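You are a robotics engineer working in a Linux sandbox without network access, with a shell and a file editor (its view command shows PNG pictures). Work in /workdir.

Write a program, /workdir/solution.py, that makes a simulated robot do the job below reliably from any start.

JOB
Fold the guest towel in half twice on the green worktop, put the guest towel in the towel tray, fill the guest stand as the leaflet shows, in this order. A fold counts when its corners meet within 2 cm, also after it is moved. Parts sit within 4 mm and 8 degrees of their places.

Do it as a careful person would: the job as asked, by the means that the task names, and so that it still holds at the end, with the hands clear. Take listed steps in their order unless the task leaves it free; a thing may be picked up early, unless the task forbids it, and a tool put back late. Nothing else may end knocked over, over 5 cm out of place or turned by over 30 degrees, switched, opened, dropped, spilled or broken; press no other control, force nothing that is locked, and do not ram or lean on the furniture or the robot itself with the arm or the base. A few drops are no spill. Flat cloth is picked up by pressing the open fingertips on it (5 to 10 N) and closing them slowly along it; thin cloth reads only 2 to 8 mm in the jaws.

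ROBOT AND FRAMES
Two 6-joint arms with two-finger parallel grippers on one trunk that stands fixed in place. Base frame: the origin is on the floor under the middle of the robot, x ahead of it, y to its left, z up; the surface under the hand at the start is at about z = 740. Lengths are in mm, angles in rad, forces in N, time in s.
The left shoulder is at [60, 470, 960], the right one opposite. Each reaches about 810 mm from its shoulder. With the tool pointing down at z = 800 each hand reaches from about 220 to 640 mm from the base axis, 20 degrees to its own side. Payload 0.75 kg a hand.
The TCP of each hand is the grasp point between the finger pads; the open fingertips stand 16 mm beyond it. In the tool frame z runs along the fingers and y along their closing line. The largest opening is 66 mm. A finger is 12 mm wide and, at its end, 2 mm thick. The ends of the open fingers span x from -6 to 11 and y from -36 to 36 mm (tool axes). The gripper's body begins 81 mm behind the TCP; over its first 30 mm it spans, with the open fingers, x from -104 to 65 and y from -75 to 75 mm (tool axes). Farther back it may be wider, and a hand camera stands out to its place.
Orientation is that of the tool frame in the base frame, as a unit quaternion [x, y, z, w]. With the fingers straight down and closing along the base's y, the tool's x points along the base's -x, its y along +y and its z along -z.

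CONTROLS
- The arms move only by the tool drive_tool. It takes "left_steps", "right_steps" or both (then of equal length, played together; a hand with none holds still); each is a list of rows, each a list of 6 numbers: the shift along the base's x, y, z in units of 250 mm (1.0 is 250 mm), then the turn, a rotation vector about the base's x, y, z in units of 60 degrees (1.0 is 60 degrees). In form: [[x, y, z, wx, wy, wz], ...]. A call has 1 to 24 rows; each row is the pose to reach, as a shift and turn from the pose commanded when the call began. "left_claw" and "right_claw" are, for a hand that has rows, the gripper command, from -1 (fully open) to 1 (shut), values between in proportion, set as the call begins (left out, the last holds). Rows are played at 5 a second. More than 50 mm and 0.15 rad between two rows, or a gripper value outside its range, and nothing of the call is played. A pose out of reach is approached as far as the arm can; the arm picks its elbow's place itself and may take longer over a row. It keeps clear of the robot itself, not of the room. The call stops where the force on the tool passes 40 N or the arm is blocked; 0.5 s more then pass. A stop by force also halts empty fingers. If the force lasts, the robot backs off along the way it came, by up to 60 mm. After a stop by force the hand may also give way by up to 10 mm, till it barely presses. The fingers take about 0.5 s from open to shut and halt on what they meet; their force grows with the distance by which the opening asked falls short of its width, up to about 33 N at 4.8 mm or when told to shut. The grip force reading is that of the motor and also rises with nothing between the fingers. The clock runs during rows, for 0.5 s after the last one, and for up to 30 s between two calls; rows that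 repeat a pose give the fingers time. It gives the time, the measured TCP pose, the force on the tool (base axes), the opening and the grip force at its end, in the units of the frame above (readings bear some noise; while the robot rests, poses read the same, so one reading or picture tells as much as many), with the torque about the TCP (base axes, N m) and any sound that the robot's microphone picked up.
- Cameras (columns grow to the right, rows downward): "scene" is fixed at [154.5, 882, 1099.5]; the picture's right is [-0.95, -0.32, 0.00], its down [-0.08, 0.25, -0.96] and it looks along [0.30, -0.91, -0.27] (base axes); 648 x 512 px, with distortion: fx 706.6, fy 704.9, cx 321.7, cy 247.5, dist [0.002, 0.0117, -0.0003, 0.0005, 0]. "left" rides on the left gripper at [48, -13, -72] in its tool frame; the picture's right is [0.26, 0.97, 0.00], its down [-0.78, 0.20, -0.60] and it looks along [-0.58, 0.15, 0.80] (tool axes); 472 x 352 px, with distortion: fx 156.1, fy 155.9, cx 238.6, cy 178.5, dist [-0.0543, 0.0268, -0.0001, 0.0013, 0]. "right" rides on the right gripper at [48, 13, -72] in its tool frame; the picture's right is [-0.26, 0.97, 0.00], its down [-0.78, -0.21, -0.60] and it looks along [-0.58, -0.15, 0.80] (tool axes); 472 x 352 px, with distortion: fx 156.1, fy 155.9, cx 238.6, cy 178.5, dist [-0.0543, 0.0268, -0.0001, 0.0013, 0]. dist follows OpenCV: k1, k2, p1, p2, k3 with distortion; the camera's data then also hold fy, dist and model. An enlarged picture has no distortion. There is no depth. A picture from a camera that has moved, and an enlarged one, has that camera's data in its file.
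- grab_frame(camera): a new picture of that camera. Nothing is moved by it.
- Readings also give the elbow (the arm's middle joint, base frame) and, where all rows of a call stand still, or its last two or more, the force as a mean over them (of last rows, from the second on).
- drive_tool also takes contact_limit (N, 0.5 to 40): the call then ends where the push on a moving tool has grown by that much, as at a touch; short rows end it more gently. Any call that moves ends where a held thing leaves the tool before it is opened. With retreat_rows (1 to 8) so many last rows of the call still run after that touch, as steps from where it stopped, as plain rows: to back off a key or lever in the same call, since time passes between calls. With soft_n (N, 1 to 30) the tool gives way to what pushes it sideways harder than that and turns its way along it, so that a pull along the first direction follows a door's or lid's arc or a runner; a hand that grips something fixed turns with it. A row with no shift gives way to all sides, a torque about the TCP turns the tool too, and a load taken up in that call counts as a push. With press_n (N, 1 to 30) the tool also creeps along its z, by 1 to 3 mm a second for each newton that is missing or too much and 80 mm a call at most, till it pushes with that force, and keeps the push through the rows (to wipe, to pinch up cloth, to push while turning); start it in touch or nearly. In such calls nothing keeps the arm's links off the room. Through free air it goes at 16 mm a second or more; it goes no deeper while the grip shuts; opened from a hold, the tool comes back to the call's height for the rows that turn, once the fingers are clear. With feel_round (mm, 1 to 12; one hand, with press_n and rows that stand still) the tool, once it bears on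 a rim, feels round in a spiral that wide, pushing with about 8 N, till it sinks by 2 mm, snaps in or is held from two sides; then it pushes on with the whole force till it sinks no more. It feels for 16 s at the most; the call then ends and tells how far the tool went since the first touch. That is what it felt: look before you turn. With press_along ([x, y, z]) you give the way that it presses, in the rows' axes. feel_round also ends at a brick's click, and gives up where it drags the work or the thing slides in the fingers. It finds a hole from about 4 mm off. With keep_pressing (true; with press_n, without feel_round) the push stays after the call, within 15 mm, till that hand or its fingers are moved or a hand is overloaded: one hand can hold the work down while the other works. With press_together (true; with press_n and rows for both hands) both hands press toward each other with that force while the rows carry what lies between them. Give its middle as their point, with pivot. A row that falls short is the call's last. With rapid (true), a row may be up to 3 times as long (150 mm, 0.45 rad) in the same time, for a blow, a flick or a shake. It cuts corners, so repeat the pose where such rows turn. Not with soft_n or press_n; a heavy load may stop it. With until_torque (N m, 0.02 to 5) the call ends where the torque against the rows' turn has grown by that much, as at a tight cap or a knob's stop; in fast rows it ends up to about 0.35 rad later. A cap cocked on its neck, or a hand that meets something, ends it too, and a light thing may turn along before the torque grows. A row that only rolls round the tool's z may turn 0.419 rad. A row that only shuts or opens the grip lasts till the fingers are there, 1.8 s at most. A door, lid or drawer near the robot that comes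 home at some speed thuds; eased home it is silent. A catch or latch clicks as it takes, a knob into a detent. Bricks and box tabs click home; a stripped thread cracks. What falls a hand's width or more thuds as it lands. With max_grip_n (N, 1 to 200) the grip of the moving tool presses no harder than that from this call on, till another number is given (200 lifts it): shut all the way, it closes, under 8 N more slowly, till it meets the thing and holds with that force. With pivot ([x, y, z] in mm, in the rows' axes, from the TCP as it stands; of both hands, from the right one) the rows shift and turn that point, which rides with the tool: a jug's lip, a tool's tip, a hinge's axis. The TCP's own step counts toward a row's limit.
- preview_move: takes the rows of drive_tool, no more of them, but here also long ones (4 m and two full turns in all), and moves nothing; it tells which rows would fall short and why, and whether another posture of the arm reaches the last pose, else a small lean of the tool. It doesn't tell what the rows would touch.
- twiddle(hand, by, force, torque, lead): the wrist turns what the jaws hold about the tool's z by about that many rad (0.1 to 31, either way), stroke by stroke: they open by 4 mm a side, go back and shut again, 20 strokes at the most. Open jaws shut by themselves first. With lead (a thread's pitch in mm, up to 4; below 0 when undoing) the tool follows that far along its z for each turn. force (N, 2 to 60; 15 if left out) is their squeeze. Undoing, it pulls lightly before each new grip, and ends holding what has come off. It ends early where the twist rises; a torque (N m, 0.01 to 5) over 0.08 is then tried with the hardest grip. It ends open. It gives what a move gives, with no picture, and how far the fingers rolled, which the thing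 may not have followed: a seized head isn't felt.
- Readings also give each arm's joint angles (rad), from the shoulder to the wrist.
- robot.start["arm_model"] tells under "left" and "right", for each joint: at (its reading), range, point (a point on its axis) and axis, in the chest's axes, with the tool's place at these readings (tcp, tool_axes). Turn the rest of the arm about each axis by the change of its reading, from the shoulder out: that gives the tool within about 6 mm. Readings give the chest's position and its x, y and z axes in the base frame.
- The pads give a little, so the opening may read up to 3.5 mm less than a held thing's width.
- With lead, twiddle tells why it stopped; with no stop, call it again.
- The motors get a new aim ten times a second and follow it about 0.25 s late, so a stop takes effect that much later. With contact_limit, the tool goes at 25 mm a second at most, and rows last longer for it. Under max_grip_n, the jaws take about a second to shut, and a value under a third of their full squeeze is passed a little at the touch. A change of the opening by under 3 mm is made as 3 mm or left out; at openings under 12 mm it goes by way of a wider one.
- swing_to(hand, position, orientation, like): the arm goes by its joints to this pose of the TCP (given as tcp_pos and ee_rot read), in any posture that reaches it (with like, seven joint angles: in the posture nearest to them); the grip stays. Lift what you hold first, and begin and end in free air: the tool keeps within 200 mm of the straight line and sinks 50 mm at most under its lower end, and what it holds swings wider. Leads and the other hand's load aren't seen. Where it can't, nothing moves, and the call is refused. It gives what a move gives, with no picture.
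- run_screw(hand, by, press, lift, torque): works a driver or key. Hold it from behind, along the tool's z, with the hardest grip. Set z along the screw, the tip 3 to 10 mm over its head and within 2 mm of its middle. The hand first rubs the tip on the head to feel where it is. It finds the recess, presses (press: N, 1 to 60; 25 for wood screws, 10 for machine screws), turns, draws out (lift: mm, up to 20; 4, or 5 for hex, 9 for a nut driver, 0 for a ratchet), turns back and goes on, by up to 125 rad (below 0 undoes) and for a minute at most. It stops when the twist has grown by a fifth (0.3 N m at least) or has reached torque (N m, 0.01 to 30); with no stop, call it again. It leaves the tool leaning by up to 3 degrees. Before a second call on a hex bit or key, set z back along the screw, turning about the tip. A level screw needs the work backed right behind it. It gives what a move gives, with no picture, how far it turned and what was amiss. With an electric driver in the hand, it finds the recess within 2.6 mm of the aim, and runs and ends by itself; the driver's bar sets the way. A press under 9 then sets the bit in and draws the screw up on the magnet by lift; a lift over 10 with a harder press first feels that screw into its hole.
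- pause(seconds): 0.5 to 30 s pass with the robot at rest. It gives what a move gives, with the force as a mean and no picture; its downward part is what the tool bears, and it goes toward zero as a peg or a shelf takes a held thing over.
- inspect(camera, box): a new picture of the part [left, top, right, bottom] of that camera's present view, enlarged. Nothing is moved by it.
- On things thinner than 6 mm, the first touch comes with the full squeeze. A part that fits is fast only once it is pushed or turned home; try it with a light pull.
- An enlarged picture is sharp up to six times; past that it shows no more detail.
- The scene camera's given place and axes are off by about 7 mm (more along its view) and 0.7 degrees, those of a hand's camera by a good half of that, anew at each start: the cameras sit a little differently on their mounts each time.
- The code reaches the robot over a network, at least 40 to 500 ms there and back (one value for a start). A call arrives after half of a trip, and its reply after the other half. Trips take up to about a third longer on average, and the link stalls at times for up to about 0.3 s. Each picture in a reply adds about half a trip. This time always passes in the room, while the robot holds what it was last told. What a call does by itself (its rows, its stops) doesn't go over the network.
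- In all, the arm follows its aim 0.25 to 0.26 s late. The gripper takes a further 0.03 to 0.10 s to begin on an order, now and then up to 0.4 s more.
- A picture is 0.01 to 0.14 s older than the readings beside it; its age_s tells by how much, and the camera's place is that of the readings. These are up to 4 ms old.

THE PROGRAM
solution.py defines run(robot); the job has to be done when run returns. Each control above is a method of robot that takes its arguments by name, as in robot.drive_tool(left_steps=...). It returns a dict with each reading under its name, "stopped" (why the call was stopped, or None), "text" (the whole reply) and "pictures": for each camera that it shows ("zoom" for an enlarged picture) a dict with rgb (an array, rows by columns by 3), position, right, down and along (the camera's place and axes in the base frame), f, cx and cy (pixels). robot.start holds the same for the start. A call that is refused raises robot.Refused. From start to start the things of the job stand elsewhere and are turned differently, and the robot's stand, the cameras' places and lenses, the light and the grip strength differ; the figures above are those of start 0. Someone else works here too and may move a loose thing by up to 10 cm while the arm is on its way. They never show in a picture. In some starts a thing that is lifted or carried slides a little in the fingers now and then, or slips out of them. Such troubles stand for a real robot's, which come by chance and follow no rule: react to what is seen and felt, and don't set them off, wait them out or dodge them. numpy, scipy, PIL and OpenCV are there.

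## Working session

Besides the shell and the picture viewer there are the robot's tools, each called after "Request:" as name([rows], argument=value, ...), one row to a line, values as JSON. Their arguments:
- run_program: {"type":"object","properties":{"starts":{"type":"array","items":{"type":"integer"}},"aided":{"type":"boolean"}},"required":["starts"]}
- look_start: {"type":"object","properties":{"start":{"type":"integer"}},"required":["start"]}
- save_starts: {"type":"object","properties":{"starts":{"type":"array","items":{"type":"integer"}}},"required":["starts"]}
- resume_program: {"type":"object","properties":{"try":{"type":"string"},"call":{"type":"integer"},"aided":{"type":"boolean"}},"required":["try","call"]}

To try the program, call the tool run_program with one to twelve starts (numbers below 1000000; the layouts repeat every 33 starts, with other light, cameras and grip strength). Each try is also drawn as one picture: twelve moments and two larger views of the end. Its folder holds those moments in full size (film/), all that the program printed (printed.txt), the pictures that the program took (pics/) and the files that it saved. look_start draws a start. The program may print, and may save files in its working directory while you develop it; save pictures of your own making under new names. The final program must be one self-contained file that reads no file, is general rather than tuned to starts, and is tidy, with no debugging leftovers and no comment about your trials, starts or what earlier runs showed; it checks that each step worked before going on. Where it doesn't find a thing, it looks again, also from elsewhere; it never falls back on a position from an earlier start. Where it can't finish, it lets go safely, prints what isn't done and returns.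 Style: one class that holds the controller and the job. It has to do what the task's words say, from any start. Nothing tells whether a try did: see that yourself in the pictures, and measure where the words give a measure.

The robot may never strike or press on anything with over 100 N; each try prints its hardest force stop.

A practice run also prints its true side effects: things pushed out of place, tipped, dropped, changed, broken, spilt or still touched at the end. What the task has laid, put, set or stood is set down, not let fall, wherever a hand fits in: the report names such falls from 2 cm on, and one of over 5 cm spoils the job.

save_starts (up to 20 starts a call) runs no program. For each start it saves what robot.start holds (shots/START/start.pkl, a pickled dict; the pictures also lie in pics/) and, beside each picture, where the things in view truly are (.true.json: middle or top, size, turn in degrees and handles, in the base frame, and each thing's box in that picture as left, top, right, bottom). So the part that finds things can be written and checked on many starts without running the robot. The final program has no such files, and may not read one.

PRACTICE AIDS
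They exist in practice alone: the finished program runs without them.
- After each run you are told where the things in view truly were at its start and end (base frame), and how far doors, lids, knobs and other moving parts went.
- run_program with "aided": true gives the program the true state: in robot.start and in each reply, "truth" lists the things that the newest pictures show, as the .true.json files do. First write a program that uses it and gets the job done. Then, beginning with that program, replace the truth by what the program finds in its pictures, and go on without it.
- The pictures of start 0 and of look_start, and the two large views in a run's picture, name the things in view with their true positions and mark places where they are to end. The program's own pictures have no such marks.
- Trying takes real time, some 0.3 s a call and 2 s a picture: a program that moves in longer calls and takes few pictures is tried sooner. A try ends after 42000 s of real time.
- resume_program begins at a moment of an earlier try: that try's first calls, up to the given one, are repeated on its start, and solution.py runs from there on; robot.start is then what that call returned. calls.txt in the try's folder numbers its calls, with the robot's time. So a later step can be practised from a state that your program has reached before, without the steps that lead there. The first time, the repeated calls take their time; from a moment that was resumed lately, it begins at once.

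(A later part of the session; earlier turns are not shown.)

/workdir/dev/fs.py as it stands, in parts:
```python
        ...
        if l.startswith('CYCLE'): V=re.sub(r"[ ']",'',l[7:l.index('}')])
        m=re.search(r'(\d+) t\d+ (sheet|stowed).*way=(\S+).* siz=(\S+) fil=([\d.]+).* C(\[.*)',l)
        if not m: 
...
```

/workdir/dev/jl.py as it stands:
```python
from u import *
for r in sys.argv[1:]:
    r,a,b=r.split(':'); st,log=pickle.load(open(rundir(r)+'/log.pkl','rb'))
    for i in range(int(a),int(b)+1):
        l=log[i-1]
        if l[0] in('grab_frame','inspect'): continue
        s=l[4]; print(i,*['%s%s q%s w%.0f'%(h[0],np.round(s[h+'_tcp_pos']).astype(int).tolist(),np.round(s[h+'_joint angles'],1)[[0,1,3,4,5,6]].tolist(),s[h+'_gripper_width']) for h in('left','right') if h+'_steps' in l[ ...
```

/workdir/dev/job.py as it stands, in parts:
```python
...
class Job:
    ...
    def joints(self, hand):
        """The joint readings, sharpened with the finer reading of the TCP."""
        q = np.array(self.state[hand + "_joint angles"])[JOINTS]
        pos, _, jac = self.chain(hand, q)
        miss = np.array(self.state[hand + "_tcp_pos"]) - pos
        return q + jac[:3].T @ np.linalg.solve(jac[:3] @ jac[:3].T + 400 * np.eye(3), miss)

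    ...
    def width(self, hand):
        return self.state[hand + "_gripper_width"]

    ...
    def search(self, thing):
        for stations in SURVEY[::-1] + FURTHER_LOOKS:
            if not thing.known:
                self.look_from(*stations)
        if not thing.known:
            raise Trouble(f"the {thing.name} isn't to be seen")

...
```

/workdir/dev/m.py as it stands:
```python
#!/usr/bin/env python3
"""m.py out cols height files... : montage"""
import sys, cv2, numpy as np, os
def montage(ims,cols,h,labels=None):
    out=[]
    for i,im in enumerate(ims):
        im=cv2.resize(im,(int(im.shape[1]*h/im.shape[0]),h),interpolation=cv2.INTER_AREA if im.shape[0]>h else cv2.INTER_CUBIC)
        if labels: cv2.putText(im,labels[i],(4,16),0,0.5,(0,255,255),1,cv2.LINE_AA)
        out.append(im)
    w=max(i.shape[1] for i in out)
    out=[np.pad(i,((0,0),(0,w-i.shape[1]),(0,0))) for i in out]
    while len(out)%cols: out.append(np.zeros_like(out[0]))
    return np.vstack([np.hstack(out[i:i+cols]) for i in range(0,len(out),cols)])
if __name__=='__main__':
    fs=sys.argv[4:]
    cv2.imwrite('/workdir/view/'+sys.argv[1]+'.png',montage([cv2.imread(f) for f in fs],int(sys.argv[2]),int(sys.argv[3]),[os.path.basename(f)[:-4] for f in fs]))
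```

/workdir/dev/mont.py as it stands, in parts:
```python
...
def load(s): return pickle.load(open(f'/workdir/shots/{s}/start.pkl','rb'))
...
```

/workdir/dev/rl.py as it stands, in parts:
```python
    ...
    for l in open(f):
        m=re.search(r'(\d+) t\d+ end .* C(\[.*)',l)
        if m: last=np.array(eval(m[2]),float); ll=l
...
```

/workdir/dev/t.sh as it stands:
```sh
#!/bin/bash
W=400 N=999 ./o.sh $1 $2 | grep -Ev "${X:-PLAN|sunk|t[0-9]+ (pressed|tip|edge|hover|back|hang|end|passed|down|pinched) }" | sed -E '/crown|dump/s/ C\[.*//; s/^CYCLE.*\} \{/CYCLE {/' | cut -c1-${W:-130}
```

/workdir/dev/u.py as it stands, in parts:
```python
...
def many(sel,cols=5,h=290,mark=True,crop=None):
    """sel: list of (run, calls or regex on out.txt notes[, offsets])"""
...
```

Request:
run_program(starts=[117,109,127,100,118,121,131,105], aided=true)

```text
start 117: the program ran to its end; ended at 2397 s after 1523 calls; force stops 0; side effects: none; picture: runs/069_start117/film.png
truly, at the start (base frame, mm): guest towel middle [505.0, -383.0, 763.0], its own corners [[414.0, -363.0, 743.0], [517.0, -442.0, 762.0], [642.0, -469.0, 756.0], [414.0, -387.0, 763.0]], 25% lying open; green worktop top [597.0, -287.0, 740.0], turned -91.0 degrees; towel tray top [435.0, -548.0, 744.0], turned -91.0 degrees; cotton pot middle [407.0, -106.0, 761.0], turned -113.0 degrees; guest tumbler middle [384.0, 33.0, 776.0], turned -74.0 degrees; wrapped guest soap middle [584.0, -112.0, 754.0], turned 93.0 degrees; blue miniature middle [523.0, 246.0, 777.0], turned 123.0 degrees; yellow miniature middle [285.0, 278.0, 777.0], turned -123.0 degrees; red miniature middle [332.0, -107.0, 777.0], turned -37.0 degrees; purple miniature middle [395.0, -38.0, 777.0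], turned 57.0 degrees; pot lid middle [592.0, -274.0, 747.0], turned 130.0 degrees; tumbler cover middle [329.0, -253.0, 747.0], turned -75.0 degrees; towel tray middle [435.0, -548.0, 752.0], turned -91.0 degrees; guest stand middle [540.0, 59.0, 751.0], turned -91.0 degrees
truly, at the end (base frame, mm): guest towel middle [430.0, -541.0, 756.0], its own corners [[331.0, -600.0, 747.0], [333.0, -594.0, 767.0], [336.0, -608.0, 758.0], [333.0, -610.0, 752.0]], 26% lying open; green worktop top [597.0, -287.0, 740.0], turned -91.0 degrees; towel tray top [435.0, -548.0, 744.0], turned -91.0 degrees; cotton pot middle [524.0, -16.0, 769.0], turned 147.0 degrees; guest tumbler middle [515.0, 124.0, 784.0], turned -46.0 degrees; wrapped guest soap middle [521.0, 53.0, 762.0], turned 93.0 degrees; blue miniature middle [582.0, 137.0, 785.0], turned 60.0 degrees; yellow miniature middle [585.0, 85.0, 785.0], turned -142.0 degrees; red miniature middle [588.0, 34.0, 785.0], turned 46.0 degrees; purple miniature middle [591.0, -18.0, 785.0], turned 23.0 degrees; pot lid middle [525.0, -16.0, 787.0], turned 153.0 degrees; tumbler cover middle [515.0, 124.0, 817.0], turned 87.0 degrees; towel tray middle [435.0, -548.0, 752.0], turned -91.0 degrees

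start 109: the program ran to its end; ended at 1253 s after 668 calls; force stops 0; side effects: none; picture: runs/069_start109/film.png
truly, at the start (base frame, mm): guest towel middle [476.0, -231.0, 763.0], its own corners [[387.0, -217.0, 743.0], [466.0, -293.0, 743.0], [593.0, -313.0, 743.0], [403.0, -239.0, 799.0]], 23% lying open; green worktop top [648.0, -191.0, 740.0], turned -94.0 degrees; towel tray top [558.0, -526.0, 744.0], turned -120.0 degrees; cotton pot middle [376.0, 237.0, 761.0], turned 20.0 degrees; guest tumbler middle [479.0, 166.0, 776.0], turned -140.0 degrees; wrapped guest soap middle [558.0, -121.0, 754.0], turned 82.0 degrees; blue miniature middle [358.0, 120.0, 777.0], turned -158.0 degrees; yellow miniature middle [570.0, -18.0, 777.0], turned 8.0 degrees; red miniature middle [411.0, 66.0, 777.0], turned 4.0 degrees; purple miniature middle [358.0, 66.0, 777.0], turned 132.0 degrees; pot lid middle [624.0, 338.0, 747.0], turned 63.0 degrees; tumbler cover middle [450.0, -87.0, 747.0], turned -161.0 degrees
truly, at the end (base frame, mm): guest towel middle [558.0, -521.0, 755.0], its own corners [[451.0, -521.0, 767.0], [442.0, -519.0, 747.0], [439.0, -528.0, 752.0], [443.0, -531.0, 759.0]], 27% lying open; green worktop top [648.0, -191.0, 740.0], turned -94.0 degrees; towel tray top [558.0, -526.0, 744.0], turned -120.0 degrees; cotton pot middle [584.0, 86.0, 769.0], turned 27.0 degrees; guest tumbler middle [595.0, 226.0, 784.0], turned -127.0 degrees; wrapped guest soap middle [590.0, 154.0, 762.0], turned 86.0 degrees; blue miniature middle [661.0, 231.0, 785.0], turned -50.0 degrees; yellow miniature middle [658.0, 180.0, 785.0], turned 27.0 degrees; red miniature middle [654.0, 128.0, 785.0], turned -34.0 degrees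; purple miniature middle [649.0, 76.0, 785.0], turned 83.0 degrees; pot lid middle [585.0, 86.0, 787.0], turned 75.0 degrees; tumbler cover middle [595.0, 226.0, 817.0], turned -164.0 degrees; towel tray middle [558.0, -526.0, 752.0], turned -120.0 degrees

start 127: the program ran to its end; ended at 2191 s after 1482 calls; force stops 1, the hardest at 40 N; side effects: none; picture: runs/069_start127/film.png
truly, at the start (base frame, mm): guest towel middle [524.0, -251.0, 763.0], its own corners [[432.0, -242.0, 743.0], [515.0, -315.0, 743.0], [650.0, -328.0, 743.0], [445.0, -224.0, 787.0]], 24% lying open; green worktop top [609.0, -174.0, 740.0], turned -90.0 degrees; towel tray top [509.0, -555.0, 744.0], turned -84.0 degrees; cotton pot middle [447.0, -22.0, 761.0], turned -8.0 degrees; guest tumbler middle [433.0, 287.0, 776.0], turned -66.0 degrees; wrapped guest soap middle [582.0, -98.0, 754.0], turned -91.0 degrees; blue miniature middle [345.0, 413.0, 777.0], turned -166.0 degrees; yellow miniature middle [404.0, 207.0, 777.0], turned -82.0 degrees; red miniature middle [334.0, 133.0, 777.0], turned -118.0 degrees; purple miniature middle [299.0, 301.0, 777.0], turned 30.0 degrees; pot lid middle [443.0, 87.0, 747.0], turned -102.0 degrees; tumbler cover middle [345.0, -130.0, 747.0], turned -125.0 degrees; guest stand middle [550.0, 171.0, 751.0], turned -90.0 degrees
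truly, at the end (base frame, mm): guest towel middle [503.0, -545.0, 756.0], its own corners [[417.0, -625.0, 757.0], [420.0, -623.0, 750.0], [411.0, -612.0, 747.0], [414.0, -617.0, 767.0]], 27% lying open; green worktop top [609.0, -174.0, 740.0], turned -90.0 degrees; towel tray top [509.0, -555.0, 744.0], turned -84.0 degrees; cotton pot middle [523.0, 100.0, 769.0], turned 8.0 degrees; wrapped guest soap middle [513.0, 168.0, 774.0], turned -90.0 degrees; blue miniature middle [590.0, 250.0, 785.0], turned -143.0 degrees; yellow miniature middle [590.0, 198.0, 785.0], turned -95.0 degrees; red miniature middle [583.0, 160.0, 788.0], turned -121.0 degrees; purple miniature middle [588.0, 94.0, 785.0], turned 25.0 degrees; pot lid middle [523.0, 100.0, 787.0], turned -141.0 degrees; tumbler cover middle [525.0, 240.0, 817.0], turned -121.0 degrees; towel tray middle [509.0, -555.0, 752.0], turned -84.0 degrees

start 100: the program ran to its end; ended at 821 s after 508 calls; force stops 0; side effects: none; picture: runs/069_start100/film.png
truly, at the start (base frame, mm): guest towel middle [458.0, -266.0, 763.0], its own corners [[376.0, -271.0, 743.0], [463.0, -329.0, 743.0], [599.0, -313.0, 743.0], [380.0, -273.0, 797.0]], 24% lying open; green worktop top [602.0, -197.0, 740.0], turned -90.0 degrees; towel tray top [534.0, -540.0, 744.0], turned -91.0 degrees; cotton pot middle [291.0, 298.0, 761.0], turned -70.0 degrees; guest tumbler middle [308.0, -33.0, 776.0], turned -122.0 degrees; wrapped guest soap middle [560.0, -25.0, 754.0], turned -31.0 degrees; blue miniature middle [360.0, 141.0, 777.0], turned -57.0 degrees; yellow miniature middle [426.0, 76.0, 777.0], turned -1.0 degrees; red miniature middle [284.0, 108.0, 777.0], turned 172.0 degrees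; purple miniature middle [480.0, 13.0, 777.0], turned 89.0 degrees; pot lid middle [418.0, 236.0, 747.0], turned -158.0 degrees; tumbler cover middle [405.0, -82.0, 747.0], turned -1.0 degrees; guest stand middle [541.0, 148.0, 751.0], turned -90.0 degrees
truly, at the end (base frame, mm): guest towel middle [535.0, -531.0, 756.0], its own corners [[444.0, -588.0, 765.0], [436.0, -594.0, 747.0], [436.0, -598.0, 756.0], [444.0, -602.0, 759.0]], 27% lying open; green worktop top [602.0, -197.0, 740.0], turned -90.0 degrees; towel tray top [534.0, -540.0, 744.0], turned -91.0 degrees; cotton pot middle [516.0, 76.0, 769.0], turned -132.0 degrees; guest tumbler middle [516.0, 216.0, 784.0], turned -88.0 degrees; wrapped guest soap middle [516.0, 144.0, 762.0], turned -90.0 degrees; blue miniature middle [582.0, 226.0, 785.0], turned -58.0 degrees; yellow miniature middle [582.0, 174.0, 785.0], turned 107.0 degrees; red miniature middle [581.0, 122.0, 785.0], turned -165.0 degrees; purple miniature middle [582.0, 71.0, 785.0], turned 155.0 degrees; pot lid middle [516.0, 76.0, 787.0], turned -165.0 degrees; tumbler cover middle [516.0, 215.0, 817.0], turned 131.0 degrees; towel tray middle [534.0, -540.0, 752.0], turned -91.0 degrees

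start 118: the program ran to its end; ended at 713 s after 503 calls; force stops 0; side effects: none; picture: runs/069_start118/film.png
truly, at the start (base frame, mm): guest towel middle [454.0, -265.0, 764.0], its own corners [[374.0, -274.0, 743.0], [462.0, -324.0, 743.0], [597.0, -309.0, 743.0], [380.0, -255.0, 794.0]], 22% lying open; green worktop top [582.0, -181.0, 740.0], turned -91.0 degrees; towel tray top [430.0, -609.0, 744.0], turned -65.0 degrees; cotton pot middle [328.0, 240.0, 761.0], turned -129.0 degrees; guest tumbler middle [281.0, -13.0, 776.0], turned 155.0 degrees; wrapped guest soap middle [405.0, -41.0, 754.0], turned -149.0 degrees; blue miniature middle [545.0, 343.0, 777.0], turned -140.0 degrees; yellow miniature middle [432.0, 352.0, 777.0], turned 82.0 degrees; red miniature middle [466.0, 29.0, 777.0], turned -9.0 degrees; purple miniature middle [400.0, 225.0, 777.0], turned -31.0 degrees; pot lid middle [363.0, 147.0, 747.0], turned 172.0 degrees; tumbler cover middle [509.0, -51.0, 747.0], turned -125.0 degrees; guest stand middle [527.0, 165.0, 751.0], turned -91.0 degrees; leaflet middle [724.0, 5.0, 873.0], turned -85.0 degrees
truly, at the end (base frame, mm): guest towel middle [422.0, -602.0, 756.0], its own corners [[358.0, -692.0, 765.0], [358.0, -697.0, 747.0], [359.0, -702.0, 752.0], [365.0, -704.0, 759.0]], 27% lying open; green worktop top [582.0, -181.0, 740.0], turned -91.0 degrees; towel tray top [430.0, -609.0, 744.0], turned -65.0 degrees; cotton pot middle [502.0, 92.0, 769.0], turned -116.0 degrees; guest tumbler middle [502.0, 231.0, 784.0], turned -167.0 degrees; wrapped guest soap middle [502.0, 160.0, 762.0], turned -90.0 degrees; blue miniature middle [568.0, 243.0, 785.0], turned -126.0 degrees; yellow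 miniature middle [568.0, 191.0, 785.0], turned -162.0 degrees; red miniature middle [567.0, 138.0, 785.0], turned -17.0 degrees; purple miniature middle [568.0, 87.0, 785.0], turned 117.0 degrees; pot lid middle [502.0, 92.0, 787.0], turned -161.0 degrees; tumbler cover middle [502.0, 231.0, 817.0], turned -160.0 degrees; towel tray middle [430.0, -609.0, 752.0], turned -65.0 degrees; guest stand middle [528.0, 165.0, 751.0], turned -90.0 degrees

start 121: the program ran to its end; ended at 2829 s after 1617 calls; force stops 1, the hardest at 40 N; side effects: none; picture: runs/069_start121/film.png
truly, at the start (base frame, mm): guest towel middle [554.0, -132.0, 763.0], its own corners [[465.0, -115.0, 743.0], [542.0, -193.0, 743.0], [678.0, -213.0, 743.0], [486.0, -97.0, 793.0]], 23% lying open; green worktop top [624.0, -76.0, 740.0], turned -92.0 degrees; towel tray top [551.0, -359.0, 744.0], turned -106.0 degrees; cotton pot middle [370.0, 375.0, 761.0], turned -173.0 degrees; guest tumbler middle [583.0, 463.0, 776.0], turned -114.0 degrees; wrapped guest soap middle [379.0, -13.0, 754.0], turned 127.0 degrees; blue miniature middle [562.0, 58.0, 777.0], turned 40.0 degrees; yellow miniature middle [436.0, 280.0, 777.0], turned -137.0 degrees; red miniature middle [442.0, 355.0, 777.0], turned 14.0 degrees; purple miniature middle [303.0, 103.0, 777.0], turned 53.0 degrees; pot lid middle [411.0, 156.0, 747.0], turned 170.0 degrees; tumbler cover middle [312.0, 211.0, 747.0], turned -9.0 degrees; guest stand middle [574.0, 271.0, 751.0], turned -92.0 degrees; towel tray middle [551.0, -359.0, 752.0], turned -106.0 degrees
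truly, at the end (base frame, mm): guest towel middle [429.0, 14.0, 752.0], its own corners [[341.0, -72.0, 758.0], [351.0, -67.0, 748.0], [348.0, -57.0, 743.0], [349.0, -58.0, 764.0]], 28% lying open; green worktop top [624.0, -76.0, 740.0], turned -92.0 degrees; towel tray top [551.0, -359.0, 744.0], turned -106.0 degrees; cotton pot middle [370.0, 375.0, 761.0], turned -173.0 degrees; guest tumbler middle [583.0, 463.0, 776.0], turned -114.0 degrees; wrapped guest soap middle [412.0, 461.0, 754.0], turned 88.0 degrees; blue miniature middle [475.0, 415.0, 777.0], turned 51.0 degrees; yellow miniature middle [436.0, 280.0, 777.0], turned -137.0 degrees; red miniature middle [442.0, 355.0, 777.0], turned 14.0 degrees; purple miniature middle [347.0, 287.0, 777.0], turned 77.0 degrees; pot lid middle [414.0, 205.0, 747.0], turned -142.0 degrees; tumbler cover middle [312.0, 211.0, 747.0], turned -9.0 degrees; towel tray middle [551.0, -359.0, 752.0], turned -106.0 degrees; guest stand middle [574.0, 271.0, 751.0], turned -92.0 degrees

start 131: the program ran to its end; ended at 1703 s after 1042 calls; force stops 0; side effects: none; picture: runs/069_start131/film.png
truly, at the start (base frame, mm): guest towel middle [529.0, -160.0, 764.0], its own corners [[440.0, -163.0, 743.0], [534.0, -222.0, 743.0], [674.0, -202.0, 743.0], [451.0, -142.0, 794.0]], 23% lying open; green worktop top [634.0, -107.0, 740.0], turned -89.0 degrees; cotton pot middle [374.0, 179.0, 761.0], turned 121.0 degrees; guest tumbler middle [450.0, -9.0, 776.0], turned 143.0 degrees; wrapped guest soap middle [546.0, 30.0, 754.0], turned -15.0 degrees; blue miniature middle [572.0, -35.0, 777.0], turned -107.0 degrees; yellow miniature middle [454.0, 87.0, 777.0], turned 80.0 degrees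; red miniature middle [458.0, 253.0, 777.0], turned -4.0 degrees; purple miniature middle [307.0, 343.0, 777.0], turned -116.0 degrees; pot lid middle [348.0, -124.0, 747.0], turned -163.0 degrees; tumbler cover middle [350.0, 16.0, 747.0], turned -103.0 degrees; guest stand middle [567.0, 237.0, 751.0], turned -89.0 degrees; towel tray middle [502.0, -429.0, 752.0], turned -60.0 degrees
truly, at the end (base frame, mm): guest towel middle [498.0, -425.0, 756.0], its own corners [[446.0, -530.0, 751.0], [448.0, -531.0, 757.0], [443.0, -522.0, 764.0], [437.0, -518.0, 747.0]], 27% lying open; green worktop top [634.0, -107.0, 740.0], turned -89.0 degrees; towel tray top [502.0, -429.0, 744.0], turned -60.0 degrees; cotton pot middle [547.0, 164.0, 769.0], turned 50.0 degrees; guest tumbler middle [544.0, 302.0, 784.0], turned 161.0 degrees; wrapped guest soap middle [546.0, 232.0, 762.0], turned -89.0 degrees; blue miniature middle [610.0, 315.0, 785.0], turned -124.0 degrees; yellow miniature middle [612.0, 263.0, 785.0], turned 143.0 degrees; red miniature middle [613.0, 211.0, 785.0], turned -1.0 degrees; purple miniature middle [614.0, 159.0, 785.0], turned -117.0 degrees; pot lid middle [548.0, 164.0, 787.0], turned -36.0 degrees; tumbler cover middle [544.0, 302.0, 817.0], turned -76.0 degrees; towel tray middle [502.0, -429.0, 752.0], turned -60.0 degrees; guest stand middle [572.0, 236.0, 751.0], turned -89.0 degrees

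start 105: the program ran to its end; ended at 1446 s after 723 calls; force stops 0; side effects: none; picture: runs/069_start105/film.png
truly, at the start (base frame, mm): guest towel middle [386.0, -187.0, 763.0], its own corners [[305.0, -191.0, 743.0], [393.0, -249.0, 743.0], [506.0, -259.0, 743.0], [315.0, -165.0, 785.0]], 24% lying open; green worktop top [534.0, -122.0, 740.0], turned -95.0 degrees; towel tray top [383.0, -409.0, 744.0], turned -82.0 degrees; cotton pot middle [502.0, 40.0, 761.0], turned -68.0 degrees; guest tumbler middle [389.0, 309.0, 776.0], turned -85.0 degrees; wrapped guest soap middle [476.0, -42.0, 754.0], turned 59.0 degrees; blue miniature middle [307.0, 241.0, 777.0], turned -141.0 degrees; yellow miniature middle [428.0, 447.0, 777.0], turned -37.0 degrees; red miniature middle [589.0, 52.0, 777.0], turned 141.0 degrees; purple miniature middle [383.0, 382.0, 777.0], turned -175.0 degrees; pot lid middle [350.0, 21.0, 747.0], turned -163.0 degrees; tumbler cover middle [297.0, 144.0, 747.0], turned 98.0 degrees; guest stand middle [506.0, 227.0, 751.0], turned -95.0 degrees; leaflet middle [750.0, 18.0, 873.0], turned -100.0 degrees
truly, at the end (base frame, mm): guest towel middle [389.0, -404.0, 756.0], its own corners [[296.0, -475.0, 747.0], [306.0, -480.0, 768.0], [309.0, -488.0, 758.0], [307.0, -488.0, 753.0]], 27% lying open; green worktop top [534.0, -122.0, 740.0], turned -95.0 degrees; towel tray top [383.0, -409.0, 744.0], turned -82.0 degrees; cotton pot middle [480.0, 155.0, 769.0], turned -58.0 degrees; guest tumbler middle [493.0, 296.0, 784.0], turned -81.0 degrees; wrapped guest soap middle [486.0, 223.0, 762.0], turned 85.0 degrees; blue miniature middle [559.0, 300.0, 785.0], turned -128.0 degrees; yellow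 miniature middle [554.0, 248.0, 785.0], turned 58.0 degrees; red miniature middle [550.0, 196.0, 785.0], turned -62.0 degrees; purple miniature middle [545.0, 144.0, 785.0], turned -68.0 degrees; pot lid middle [480.0, 156.0, 787.0], turned -177.0 degrees; tumbler cover middle [493.0, 296.0, 817.0], turned 130.0 degrees; towel tray middle [383.0, -409.0, 752.0], turned -82.0 degrees; guest stand middle [512.0, 225.0, 751.0], turned -95.0 degrees
```

```bash
cd /workdir/dev; ./tt.sh 69 | grep -v '^ *PLAN\|sunk' | cut -c1-420
```

```text
069_start100
  415 430 cr@193 [178, 338, 458] S@202 dump@211 sh@239 [201,293] e12 sh@266 [208,141] e13 st@287 [206,140] e14 
 FINAL 505 ['pot lid']
 FINAL 507 []
 The job is done.
069_start105
  378x 368 421 cr@159 [328] 461 cr@187 [222, 360] dump@205 dump@212 dump@219 dump@226 dump@233 !237 the fingers don't get hold of the hem 
  353 443 cr@295 [336, 207] dump@313 missed@324 dump@330 !330 the towel's hem doesn't lie flat 
  348 unseen@382 440x 440 cr@413 [241] dump@431 sh@458 [198,314] e19 STOP@471slipr sh@486 [208,139] e9 st@507 [216,144] e18 
 FINAL 722 []
 The job is done.
069_start109
  396 452 cr@199 [216, 367, 455] dump@216 sh@245 [202,285] e13 STOP@256slipl sh@272 [209,144] e13 st@294 [203,144] e14 
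 Trying again: the pot lid doesn't go into its place
 FINAL 665 ['pot lid']
 FINAL 667 []
 The job is done.
069_start117
  431 420 cr@195 [193, 347] dump@213 sh@245 [206,302] e6 !269 the towel's corners don't meet 
  266 272 442 cr@350 [215] dump@367 sh@395 [205,299] e9 !419 the towel's corners don't meet 
  158 156 161 unseen@513 134 356 362 438 cr@587 [184, 339] S@599 dump@604 sh@634 [191,321] e20 !634 the towel's corners don't meet 
  288 291 267 293 307 439 cr@763 [329, 460] 436 cr@793 [219, 381] dump@810 sh@837 [204,313] e13 STOP@850slipr sh@865 [222,143] e22 !865 the towel's corners don't meet 
  254 266 440 cr@946 [] cr@948 [] 423 431x 424 cr@995 [] cr@997 [180] S@1011 dump@1016 sh@1043 [204,303] e10 !1068 the towel's corners don't meet 
  190 315 438 cr@1146 [307, 191] dump@1164 sh@1191 [197,309] e15 sh@1218 [210,142] e15 STOP@1230slipr st@1242 [204,142] e16 
 FINAL 1522 []
 The job is done.
069_start118
  416x 409 421 cr@172 [192, 458, 323] dump@190 sh@218 [201,311] e9 sh@246 [207,141] e15 st@269 [203,146] e14 
 FINAL 500 ['pot lid']
 FINAL 502 []
 The job is done.
069_start121
  402 439 cr@153 [228, 342] dump@170 sh@197 [204,292] e8 !222 the towel's corners don't meet 
  192 174 273 445 cr@319 [370] 427 cr@349 [201, 356] dump@366 S@388 S@389 S@390 !404 a pose is out of reach 
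  285 442 cr@463 [332] 440 cr@491 [345] 337 396 cr@537 [343] 429 cr@565 [197, 349] dump@584 sh@611 [203,295] e11 !635 the towel's corners don't meet 
  206 371x 360 415 cr@726 [201, 354] dump@743 sh@772 [200,300] e13 !796 the towel's corners don't meet 
  187 168 285 427 cr@896 [343] 428 cr@924 [178, 337] dump@941 sh@968 [202,297] e11 STOP@985 row 5 (left hand): the arm was blocked (hand on the other a  
  221x 208x 275 422 cr@1074 [211, 326] dump@1091 sh@1118 [204,284] e10 STOP@11355 row 5 (right hand): the force on the tool passed its limit  
  208x 202x 273 424 cr@1229 [198] dump@1246 sh@1273 [201,292] e16 !1298 the towel's corners don't meet 
  211 460 cr@1362 [219, 368] dump@1380 !1380 the towel's hem doesn't lie flat 
  351 447 cr@1436 [366, 207] dump@1453 dump@1460 dump@1467 dump@1474 dump@1481 !1485 the fingers don't get hold of the hem 
  322 437 cr@1546 [190, 361] dump@1565 sh@1592 [205,288] e18 !1615 the towel's corners don't meet 
 Not done: folding the towel and putting it in the tray; filling the stand
069_start127
  401 443 cr@159 [210, 364, 478] dump@176 sh@203 [203,293] e9 !228 the towel's corners don't meet 
  194 162 289 443x 425x S@335 S@336 S@337 430 cr@356 [343] 436 cr@385 [220, 371] dump@403 sh@430 [199,292] e17 !455 the towel's corners don't meet 
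  181 147 144 171 143 380 407 cr@620 [193, 347] dump@637 missed@648 dump@654 missed@666 dump@672 missed@682 dump@688 !688 the towel's hem doesn't lie flat 
  342 448 cr@749 [337] 451 cr@778 [214, 375] dump@796 missed@806 dump@812 missed@823 dump@829 missed@839 dump@845 !845 the towel's hem doesn't lie flat 
  350 453 cr@906 [218, 336] dump@923 sh@950 [205,285] e17 sh@978 [210,140] e11 st@1001 [204,146] e14 
 Trying again: the soap wasn't where it had beenSTOP@11644 row 2 (left hand): the force on the tool passed its limit  
 Trying again: stopped in row 2 (left hand): the force on the tool passed its limit at 40 N (the readings are from after the stop); the commanded pose 
 Trying again: the soap has been moved
 Trying again: the soap has been moved
 Trying again: the soap has been moved
 Trying again: the soap has been moved
 Trying again: the soap has been moved
 Trying again: the soap has been moved
 Trying again: the soap has been moved
 Trying again: the soap has been moved
 Trying again: the soap has been moved
 Trying again: the soap has been moved
 Trying again: the soap has been moved!1226 the soap doesn't get to its place 
 Trying again: the soap has been moved
 Trying again: the soap has been moved
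 Trying again: the soap has been moved
 Trying again: the fingers missed the soap
 Trying again: the soap has been moved
 Trying again: the soap has been moved
 Trying again: the soap has been moved
 Trying again: the soap has been moved
 Trying again: the soap has been moved
 Trying again: the soap has been moved
 Trying again: the soap has been moved
 Trying again: the soap has been moved
 Trying again: the soap has been moved
 Trying again: the soap has been moved
 Trying again: the soap has been moved!1314 the soap doesn't get to its place 
 Trying again: the soap has been moved
 Trying again: the soap has been moved
 FINAL 1477 ['red miniature','pot lid']
 FINAL 1479 ['red miniature']
 FINAL 1481 ['red miniature']!1481 the red miniature isn't in its place 
 Not done: filling the stand
069_start131
 Trying again: the soap has been moved
  377 445 cr@202 [338, 191] S@214 dump@219 sh@246 [199,296] e4 !270 the towel's corners don't meet 
  187 155 132 unseen@361 120 170 162 137 170 285 262 !501 the towel doesn't fall open 
  123 228 284x 272 417 cr@622 [332, 192] S@634 dump@639 !639 the towel's hem doesn't lie flat 
  356 412 cr@704 [225, 343] dump@721 sh@748 [203,300] e12 sh@775 [206,141] e12 st@797 [201,148] e17 
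 Trying again: the pot lid has turned in the fingers
 FINAL 1041 []
 The job is done.
```

```bash
cd /workdir/dev; cat > jt.py <<'E'
import sys,re,glob,numpy as np
for f in sorted(glob.glob('/workdir/runs/%03d_*/out.txt'%int(sys.argv[1]))):
    L=open(f).read().split('\n'); way=''
    for i,l in enumerate(L):
        if l.startswith('CYCLE') and not way: way=l[9:]; print(f.split('/')[3],way)
        m=re.search(r'(\d+) t\d+ jut (\S+) C(.*)',l)
        if m:
            C=np.array(eval(m[3])); d=np.linalg.norm(C[:,None,:2]-C[:,:2],axis=2)
            if d.max()>150: j1=m[2]; continue
            C=C[np.argsort(C[:,2])]
            print('  ',m[1],j1[:-3]+']',m[2][:-3]+']','l0',C[0,:2],(C[1:]-C[0]).tolist(),'e%d'%d.max(),'REDO' if 'TROUBLE' in L[i+1] else '')
E
python3 jt.py 69
```

```text
069_start100 {mid=[452,-140,740] way=0.8 mer=11 roo=25}
   263 [-0.57,-3.1] [1.4,0.55] l0 [-82  32] [[-1, -4, 8], [4, -5, 13], [5, 8, 19]] e13 
069_start105 {mid=[420,-92,740] way=0.4 mer=23 roo=28}
   483 [-6.3,-4.2] [1.1,0.97] l0 [-78   9] [[3, -9, 6], [-2, -7, 12], [5, -1, 21]] e9 
069_start109 {mid=[476,-84,740] way=0.7 mer=13 roo=16}
   269 [-2.6,-6.8] [4.5,-2.0] l0 [-74   5] [[-1, -8, 5], [0, -7, 12], [6, 4, 22]] e13 
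069_start117 {mid=[436,-84,740] way=0.6 mer=-41 roo=-17}
   269 [-2.5,-1.4] [-3.8,-15] l0 [-102   17] [[-3, -3, 5], [5, -20, 12], [11, -8, 26]] e20 REDO
   419 [-0.19,-3.6] [-1.2,-13] l0 [-93  -2] [[-3, -6, 5], [10, -14, 11], [18, -9, 22]] e21 REDO
   862 [-0.83,-4.6] [-1.3,-1.5] l0 [-100    6] [[-2, -9, 6], [9, -16, 14], [19, -6, 27]] e21 
   1068 [0.03,0.69] [-0.91,-8.2] l0 [-104   12] [[3, 3, 6], [16, -14, 19], [16, 2, 24]] e21 REDO
   1215 [0.41,-6.8] [0.11,1.9] l0 [-84  49] [[-1, -9, 6], [3, -6, 12], [4, 6, 21]] e15 
069_start118 {mid=[436,-140,740] way=0.6 mer=-2.3 roo=7.5}
   243 [-0.27,-2.7] [1.7,-2.0] l0 [-79  40] [[-1, -6, 5], [3, -10, 12], [2, 5, 20]] e15 
069_start121 {mid=[428,-44,740] way=0.3 mer=18 roo=27}
   222 [-2.5,-0.28] [-0.52,-14] l0 [-97   0] [[2, -7, 6], [0, -17, 12], [1, -3, 27]] e17 REDO
   635 [-4.6,-2.4] [1,-13] l0 [-91  -4] [[0, -7, 5], [3, -20, 9], [3, -13, 25]] e20 REDO
   796 [-0.02,-0.56] [-0.71,-15] l0 [-85   5] [[2, -5, 5], [6, -21, 9], [5, -8, 25]] e21 REDO
   1298 [-2.1,-1.7] [0.06,-7.9] l0 [-89   8] [[1, -9, 4], [-1, -17, 9], [4, -11, 27]] e17 REDO
   1615 [-6.1,-1.8] [-3.8,-3.3] l0 [-84   9] [[-1, -10, 5], [-12, -12, 15], [0, -1, 21]] e16 REDO
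069_start127 {mid=[460,-116,740] way=0.9 mer=19 roo=31}
   228 [-0.02,-2.9] [5.0,-5.5] l0 [-75  19] [[-2, -4, 6], [3, -13, 11], [7, 1, 18]] e14 REDO
   455 [-1.7,-5.4] [8.6,-4.4] l0 [-60  -1] [[4, -9, 6], [6, -5, 13], [6, 4, 23]] e13 REDO
   975 [-1.6,-1.7] [4.9,0.88] l0 [-72  13] [[4, -11, 3], [-2, -9, 10], [3, -3, 20]] e11 
069_start131 {mid=[460,-92,740] way=0.6 mer=24 roo=28}
   270 [-0.61,-0.03] [0.63,-16] l0 [-114   -7] [[-1, -4, 6], [3, -8, 12], [1, 5, 25]] e13 REDO
   772 [-0.58,-3.6] [2.2,1.8] l0 [-58   5] [[-1, -7, 5], [-2, -3, 13], [5, 4, 19]] e12 
```

```bash
cd /workdir/dev; python3 jl.py 69_121:198:222 | cut -c1-140; python3 jl.py 69_121:983:986 | cut -c1-200;  python3 jl.py 69_121:1133:1136 | cut -c1-200; echo; python3 jl.py 69_118:219:243 | cut -c1-140; python3 -c "
from u import *
many([('69_121',[215,217,222]),('69_117',[262,264,269]),('69_118',[236,238,243])],3,250)"; grep -n 'grab' ../runs/069_start121/calls.txt | sed -n '/^19[0-9]:/,/^23[0-9]:/p' | cut -d: -f1 | xargs
```

```text
198 l[486, 121, 900] q[0.6, 0.9, 0.7, 0.2, 1.7, -2.3] w66 r[288, 75, 904] q[1.3, 0.8, 0.8, -0.3, 1.4, 1.0] w66  
199 l[480, 120, 829] q[0.6, 1.0, 0.7, 0.1, 1.6, -2.3] w44 r[295, 72, 833] q[1.2, 0.8, 1.0, -0.3, 1.1, 1.1] w44  
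202 l[460, 112, 774] q[0.6, 1.0, 1.0, 0.4, 1.3, -2.6] w44 r[313, 69, 778] q[1.3, 1.1, 0.7, -0.4, 1.3, 1.0] w44  
203 l[466, 110, 772] q[0.6, 1.0, 1.0, 0.4, 1.3, -2.6] w44 r[315, 75, 787] q[1.3, 1.1, 0.7, -0.4, 1.3, 1.0] w44  
204 r[313, 69, 778] q[1.3, 1.1, 0.7, -0.4, 1.3, 1.0] w44  
205 r[315, 75, 788] q[1.3, 1.1, 0.7, -0.4, 1.3, 1.0] w44  
206 l[464, 110, 762] q[0.6, 1.0, 1.0, 0.4, 1.3, -2.6] w44 r[314, 72, 773] q[1.3, 1.1, 0.7, -0.4, 1.3, 1.0] w44  
207 l[463, 110, 755] q[0.6, 1.0, 1.0, 0.5, 1.3, -2.6] w44 r[314, 73, 762] q[1.3, 1.1, 0.7, -0.4, 1.3, 1.0] w43  
208 l[465, 109, 754] q[0.6, 1.0, 1.0, 0.5, 1.3, -2.6] w36 r[314, 74, 762] q[1.3, 1.1, 0.7, -0.4, 1.3, 1.0] w36  
209 l[467, 105, 752] q[0.6, 1.1, 0.9, 0.5, 1.3, -2.6] w26 r[313, 72, 761] q[1.3, 1.1, 0.8, -0.4, 1.2, 1.1] w26  
210 l[469, 99, 751] q[0.6, 1.1, 0.9, 0.5, 1.3, -2.6] w14 r[317, 66, 762] q[1.2, 1.1, 0.8, -0.4, 1.2, 1.1] w12  
211 l[469, 97, 751] q[0.6, 1.1, 0.9, 0.5, 1.3, -2.6] w10 r[317, 65, 762] q[1.2, 1.1, 0.8, -0.4, 1.2, 1.1] w8  
212 l[461, 108, 783] q[0.6, 1.0, 1.0, 0.4, 1.3, -2.6] w10 r[317, 67, 791] q[1.2, 1.1, 0.7, -0.4, 1.4, 1.0] w7  
213 l[464, 133, 902] q[0.6, 0.8, 0.8, 0.1, 1.7, -2.3] w10 r[308, 100, 904] q[1.2, 0.9, 0.6, -0.3, 1.4, 1.0] w7  
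214 l[480, 63, 849] q[0.7, 0.9, 0.8, 0.1, 1.4, -2.2] w9 r[318, 25, 855] q[1.1, 0.6, 1.4, -0.2, 0.8, 0.9] w7  
215 l[482, 32, 814] q[0.8, 1.0, 0.8, 0.0, 1.2, -2.2] w9 r[346, -13, 828] q[1.0, 0.6, 1.6, 0.0, 0.5, 0.8] w7  
217 l[490, 10, 794] q[0.8, 1.0, 0.8, -0.0, 1.0, -2.1] w9 r[346, -38, 799] q[0.9, 0.6, 1.8, 0.8, 0.3, -0.0] w7  
219 l[492, 0, 779] q[0.8, 1.1, 0.8, -0.0, 1.0, -2.1] w9 r[351, -46, 782] q[0.9, 0.6, 1.8, 0.9, 0.2, -0.2] w7  
220 l[494, -10, 778] q[0.8, 1.0, 0.8, -0.0, 0.9, -2.1] w18 r[352, -56, 780] q[0.9, 0.6, 1.9, 0.9, 0.2, -0.2] w18  
221 l[503, -29, 827] q[0.8, 1.0, 0.9, -0.0, 0.8, -2.1] w44 r[355, -77, 830] q[0.8, 0.4, 1.9, 0.7, 0.3, -0.1] w44  
983 l[476, 133, 902] q[0.6, 0.9, 0.6, 0.1, 1.8, -2.3] w5 r[322, 111, 908] q[1.2, 1.0, 0.5, -0.3, 1.3, 1.0] w6  
984 l[487, 67, 848] q[0.7, 0.9, 0.8, 0.1, 1.4, -2.2] w5 r[323, 32, 848] q[1.1, 0.7, 1.3, -0.2, 0.8, 0.9] w4  
985 l[495, 49, 822] q[0.7, 1.0, 0.8, 0.1, 1.2, -2.1] w5 r[332, 12, 823] q[1.1, 0.6, 1.5, -0.1, 0.6, 0.8] w4 row 5 (left hand): the arm was blocked (hand on t 
986 l[491, 46, 805] q[0.7, 1.1, 0.7, 0.2, 1.3, -2.2] w5 r[332, 14, 813] q[1.1, 0.7, 1.4, -0.3, 0.8, 0.9] w4  
1133 l[465, 136, 900] q[0.6, 0.9, 0.8, 0.1, 1.7, -2.3] w9 r[316, 101, 909] q[1.2, 1.0, 0.5, -0.3, 1.4, 0.9] w6  
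1134 l[484, 65, 852] q[0.7, 0.9, 0.8, 0.1, 1.4, -2.2] w9 r[318, 29, 842] q[1.1, 0.7, 1.4, -0.2, 0.8, 0.8] w6  
1135 l[486, 44, 821] q[0.8, 1.0, 0.8, 0.1, 1.3, -2.1] w6 r[315, 9, 810] q[1.1, 0.6, 1.6, -0.1, 0.6, 0.7] w6 row 5 (right hand): the force on the tool passed  
1136 l[484, 45, 808] q[0.7, 1.1, 0.7, 0.2, 1.3, -2.2] w6 r[314, 13, 811] q[1.2, 0.7, 1.5, -0.3, 0.7, 0.9] w6  

219 l[449, 43, 910] q[0.7, 1.0, 0.6, 0.3, 1.6, -1.8] w66 r[281, -64, 911] q[1.2, 0.3, 1.7, -0.3, 0.9, 0.7] w66  
220 l[440, 37, 835] q[0.7, 1.0, 0.8, 0.3, 1.4, -1.8] w44 r[290, -53, 834] q[1.1, 0.4, 1.8, -0.3, 0.7, 0.7] w44  
223 l[443, 24, 785] q[0.7, 0.9, 1.1, 0.6, 1.0, -2.2] w44 r[305, -62, 780] q[1.2, 0.7, 1.6, -0.5, 0.9, 0.8] w44  
224 l[445, 23, 784] q[0.7, 0.9, 1.1, 0.6, 1.0, -2.2] w44 r[309, -52, 785] q[1.2, 0.7, 1.6, -0.5, 0.9, 0.8] w44  
225 r[308, -55, 785] q[1.2, 0.7, 1.6, -0.5, 0.9, 0.8] w44  
226 r[308, -56, 786] q[1.2, 0.7, 1.6, -0.5, 0.9, 0.8] w44  
227 l[445, 24, 773] q[0.7, 1.0, 1.1, 0.6, 1.0, -2.2] w44 r[309, -57, 770] q[1.2, 0.7, 1.6, -0.5, 0.9, 0.8] w44  
228 l[446, 23, 767] q[0.7, 1.0, 1.1, 0.6, 1.0, -2.2] w44 r[309, -57, 766] q[1.2, 0.7, 1.6, -0.5, 0.9, 0.8] w43  
229 l[451, 18, 766] q[0.7, 1.0, 1.1, 0.6, 1.0, -2.2] w36 r[310, -57, 765] q[1.2, 0.7, 1.6, -0.5, 0.9, 0.8] w35  
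230 l[453, 16, 764] q[0.7, 1.0, 1.0, 0.6, 1.0, -2.2] w24 r[311, -58, 763] q[1.2, 0.7, 1.6, -0.5, 0.9, 0.8] w25  
231 l[458, 10, 763] q[0.7, 1.0, 1.0, 0.6, 1.0, -2.1] w14 r[315, -62, 761] q[1.2, 0.7, 1.6, -0.6, 0.8, 0.8] w13  
232 l[458, 8, 762] q[0.7, 1.0, 1.0, 0.6, 1.0, -2.1] w10 r[318, -63, 762] q[1.2, 0.7, 1.6, -0.6, 0.8, 0.8] w7  
233 l[439, 25, 788] q[0.7, 0.9, 1.1, 0.6, 1.0, -2.1] w10 r[310, -61, 793] q[1.2, 0.7, 1.6, -0.5, 0.9, 0.8] w6  
234 l[407, 71, 912] q[0.7, 0.7, 1.1, 0.3, 1.4, -1.8] w10 r[270, -1, 907] q[1.2, 0.4, 1.5, -0.3, 0.9, 0.7] w6  
235 l[442, 14, 854] q[0.8, 0.9, 0.8, 0.3, 1.3, -1.8] w10 r[313, -75, 853] q[1.0, 0.4, 1.9, -0.0, 0.6, 0.4] w6  
236 l[461, -12, 822] q[0.8, 1.0, 0.8, 0.3, 1.1, -1.8] w9 r[326, -100, 819] q[0.9, 0.4, 2.0, 0.4, 0.4, -0.1] w6  
238 l[478, -26, 800] q[0.8, 1.0, 0.9, 0.4, 0.9, -1.9] w9 r[346, -124, 792] q[0.7, 0.5, 2.0, 1.0, 0.5, -0.7] w6  
240 l[486, -35, 789] q[0.8, 1.0, 0.9, 0.4, 0.8, -1.9] w9 r[352, -135, 776] q[0.7, 0.5, 2.0, 1.0, 0.5, -0.8] w6  
241 l[493, -38, 786] q[0.8, 1.0, 0.9, 0.4, 0.7, -2.0] w18 r[358, -143, 776] q[0.6, 0.5, 2.0, 1.0, 0.5, -0.8] w18  
242 l[508, -54, 836] q[0.8, 1.0, 0.9, 0.4, 0.7, -2.0] w44 r[367, -158, 824] q[0.6, 0.4, 2.0, 0.8, 0.6, -0.7] w44  
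190 194 196 197 200 201 216 218 222 225 226 227 229 230
```

```bash
cd /workdir/dev; cat > f2.py <<'E'
from u import *
import re,glob
from scipy.spatial.transform import Rotation as R
from scipy.spatial.distance import cdist
blk=np.stack(np.meshgrid([-104,-90],np.linspace(-27,27,7),np.linspace(-81,-115,5)),-1).reshape(-1,3)
for n in sys.argv[1:]:
  for f in sorted(glob.glob('/workdir/runs/%03d_*/out.txt'%int(n))):
    st,log=pickle.load(open(f.replace('out.txt','log.pkl'),'rb'))
    for l in open(f):
        if l.startswith('CYCLE'): way=float(re.search(r'way=(\S+)',l)[1])
        if ' pinched' in l: pin=l
        if m:=re.search(r'(\d+) t\d+ end',l): k=int(m[1])
        if m:=re.search(r'(\d+) t\d+ jut (\S+) C(.*)',l):
            C=np.array(eval(m[3])); d=np.linalg.norm(C[:,None,:2]-C[:,:2],axis=2)
            if d.max()>150: continue
            C=C[np.argsort(C[:,2])]; s=log[k-1][4]; B=R.from_rotvec([0,0,way]).as_matrix(); o=[];P=[]
            T=[t for i in range(k-1,k-6,-1) for t in log[i][2].get('truth',[]) if t['name']=='guest towel']
            for h in('left','right'):
                r=R.from_quat(s[h+'_ee_rot']).as_matrix(); z=r[:,2]@B; P.append(s[h+'_tcp_pos']+blk@r.T)
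                o.append('t%.2f r%.2f w%.0f'%(abs(z[0]),z[1],s[h+'_gripper_width']))
            print(f.split('/')[3][1:].replace('start',''),k,'%.1f'%way,*o,'q%.1f,%.1f'%tuple(s['right_joint angles'][4:6]),'gap%d'%cdist(*P).min(),'j2',eval(m[2])[1],'l2-1',(C[2]-C[1])[:2],'l3-0',C[3]-C[0])
E
python3 f2.py 67 69
```

```text
67_52 383 0.6 t0.15 r-0.54 w6 t0.29 r0.43 w4 q1.0,0.5 gap42 j2 -0.35 l2-1 [-8  4] l3-0 [ 8 -4 20]
67_52 691 0.6 t0.17 r-0.46 w9 t0.30 r0.42 w4 q1.0,0.5 gap39 j2 -7.4 l2-1 [-6 -6] l3-0 [ 7 -7 21]
67_57 276 0.6 t0.09 r-0.54 w7 t0.33 r0.43 w4 q0.9,0.6 gap61 j2 2.6 l2-1 [-5  2] l3-0 [-3  5 22]
67_57 571 0.6 t0.06 r-0.57 w7 t0.33 r0.43 w5 q0.8,0.6 gap62 j2 1.3 l2-1 [-5  3] l3-0 [-2 15 21]
67_59 246 0.6 t0.06 r-0.39 w4 t0.37 r0.46 w4 q0.9,0.6 gap66 j2 0.52 l2-1 [ 1 -3] l3-0 [ 7  9 20]
67_59 474 0.6 t0.03 r-0.48 w9 t0.38 r0.45 w6 q0.9,0.6 gap76 j2 1.4 l2-1 [-4  3] l3-0 [ 8 -3 27]
67_62 278 0.6 t0.12 r-0.50 w9 t0.30 r0.43 w5 q0.9,0.5 gap53 j2 0.93 l2-1 [0 3] l3-0 [ 3  6 20]
67_62 562 0.6 t0.14 r-0.44 w7 t0.31 r0.43 w4 q0.9,0.5 gap44 j2 2.3 l2-1 [-6  2] l3-0 [ 5 -6 19]
67_65 307 0.6 t0.13 r-0.58 w10 t0.30 r0.48 w4 q0.9,0.7 gap88 j2 -1.4 l2-1 [-5 -3] l3-0 [ 2  0 23]
69_100 260 0.8 t0.36 r-0.36 w9 t0.26 r0.49 w4 q0.9,0.8 gap57 j2 0.55 l2-1 [ 5 -1] l3-0 [ 5  8 19]
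69_105 480 0.4 t0.01 r-0.45 w9 t0.30 r0.45 w4 q1.1,0.4 gap66 j2 0.97 l2-1 [-5  2] l3-0 [ 5 -1 21]
69_109 266 0.7 t0.21 r-0.48 w9 t0.28 r0.45 w4 q0.8,0.7 gap64 j2 -2.0 l2-1 [1 1] l3-0 [ 6  4 22]
69_117 266 0.6 t0.18 r-0.38 w10 t0.33 r0.46 w7 q1.1,0.5 gap53 j2 -15 l2-1 [  8 -17] l3-0 [11 -8 26]
69_117 416 0.6 t0.18 r-0.44 w7 t0.33 r0.46 w4 q1.1,0.5 gap62 j2 -13 l2-1 [13 -8] l3-0 [18 -9 22]
69_117 859 0.6 t0.17 r-0.50 w9 t0.34 r0.46 w4 q1.1,0.5 gap66 j2 -1.5 l2-1 [11 -7] l3-0 [19 -6 27]
69_117 1065 0.6 t0.20 r-0.35 w10 t0.32 r0.48 w8 q1.1,0.5 gap56 j2 -8.2 l2-1 [ 13 -17] l3-0 [16  2 24]
69_117 1212 0.7 t0.34 r-0.46 w5 t0.30 r0.49 w5 q1.1,0.7 gap77 j2 1.9 l2-1 [4 3] l3-0 [ 4  6 21]
69_118 240 0.6 t0.20 r-0.47 w9 t0.27 r0.43 w6 q1.0,0.5 gap43 j2 -2.0 l2-1 [ 4 -4] l3-0 [ 2  5 20]
69_121 219 0.3 t0.16 r-0.26 w9 t0.32 r0.45 w7 q0.9,0.2 gap39 j2 -14 l2-1 [ -2 -10] l3-0 [ 1 -3 27]
69_121 632 0.3 t0.15 r-0.31 w5 t0.31 r0.45 w6 q1.0,0.3 gap45 j2 -13 l2-1 [  3 -13] l3-0 [  3 -13  25]
69_121 793 0.3 t0.15 r-0.27 w5 t0.30 r0.46 w6 q0.9,0.3 gap39 j2 -15 l2-1 [  4 -16] l3-0 [ 5 -8 25]
69_121 1295 0.3 t0.17 r-0.29 w6 t0.32 r0.45 w7 q0.9,0.3 gap45 j2 -7.9 l2-1 [-2 -8] l3-0 [  4 -11  27]
69_121 1612 0.3 t0.19 r-0.32 w6 t0.33 r0.44 w4 q0.9,0.3 gap51 j2 -3.3 l2-1 [-11  -2] l3-0 [ 0 -1 21]
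69_127 225 0.9 t0.40 r-0.36 w9 t0.27 r0.43 w4 q0.8,0.8 gap53 j2 -5.5 l2-1 [ 5 -9] l3-0 [ 7  1 18]
69_127 452 0.9 t0.42 r-0.38 w10 t0.24 r0.45 w4 q0.7,0.9 gap59 j2 -4.4 l2-1 [2 4] l3-0 [ 6  4 23]
69_127 972 0.9 t0.41 r-0.41 w10 t0.28 r0.43 w4 q0.8,0.8 gap59 j2 0.88 l2-1 [-6  2] l3-0 [ 3 -3 20]
69_131 267 0.6 t0.19 r-0.48 w5 t0.32 r0.46 w6 q1.1,0.6 gap81 j2 -16 l2-1 [ 4 -4] l3-0 [ 1  5 25]
69_131 769 0.6 t0.09 r-0.57 w4 t0.34 r0.46 w4 q0.9,0.6 gap87 j2 1.8 l2-1 [-1  4] l3-0 [ 5  4 19]
```

```bash
cd /workdir/dev; python3 -c "
from u import *
many([('69_121',[216,218,222]),('69_117',[263,265,269]),('69_118',[237,239,243])],3,280)"
```

```text
(no output)
```

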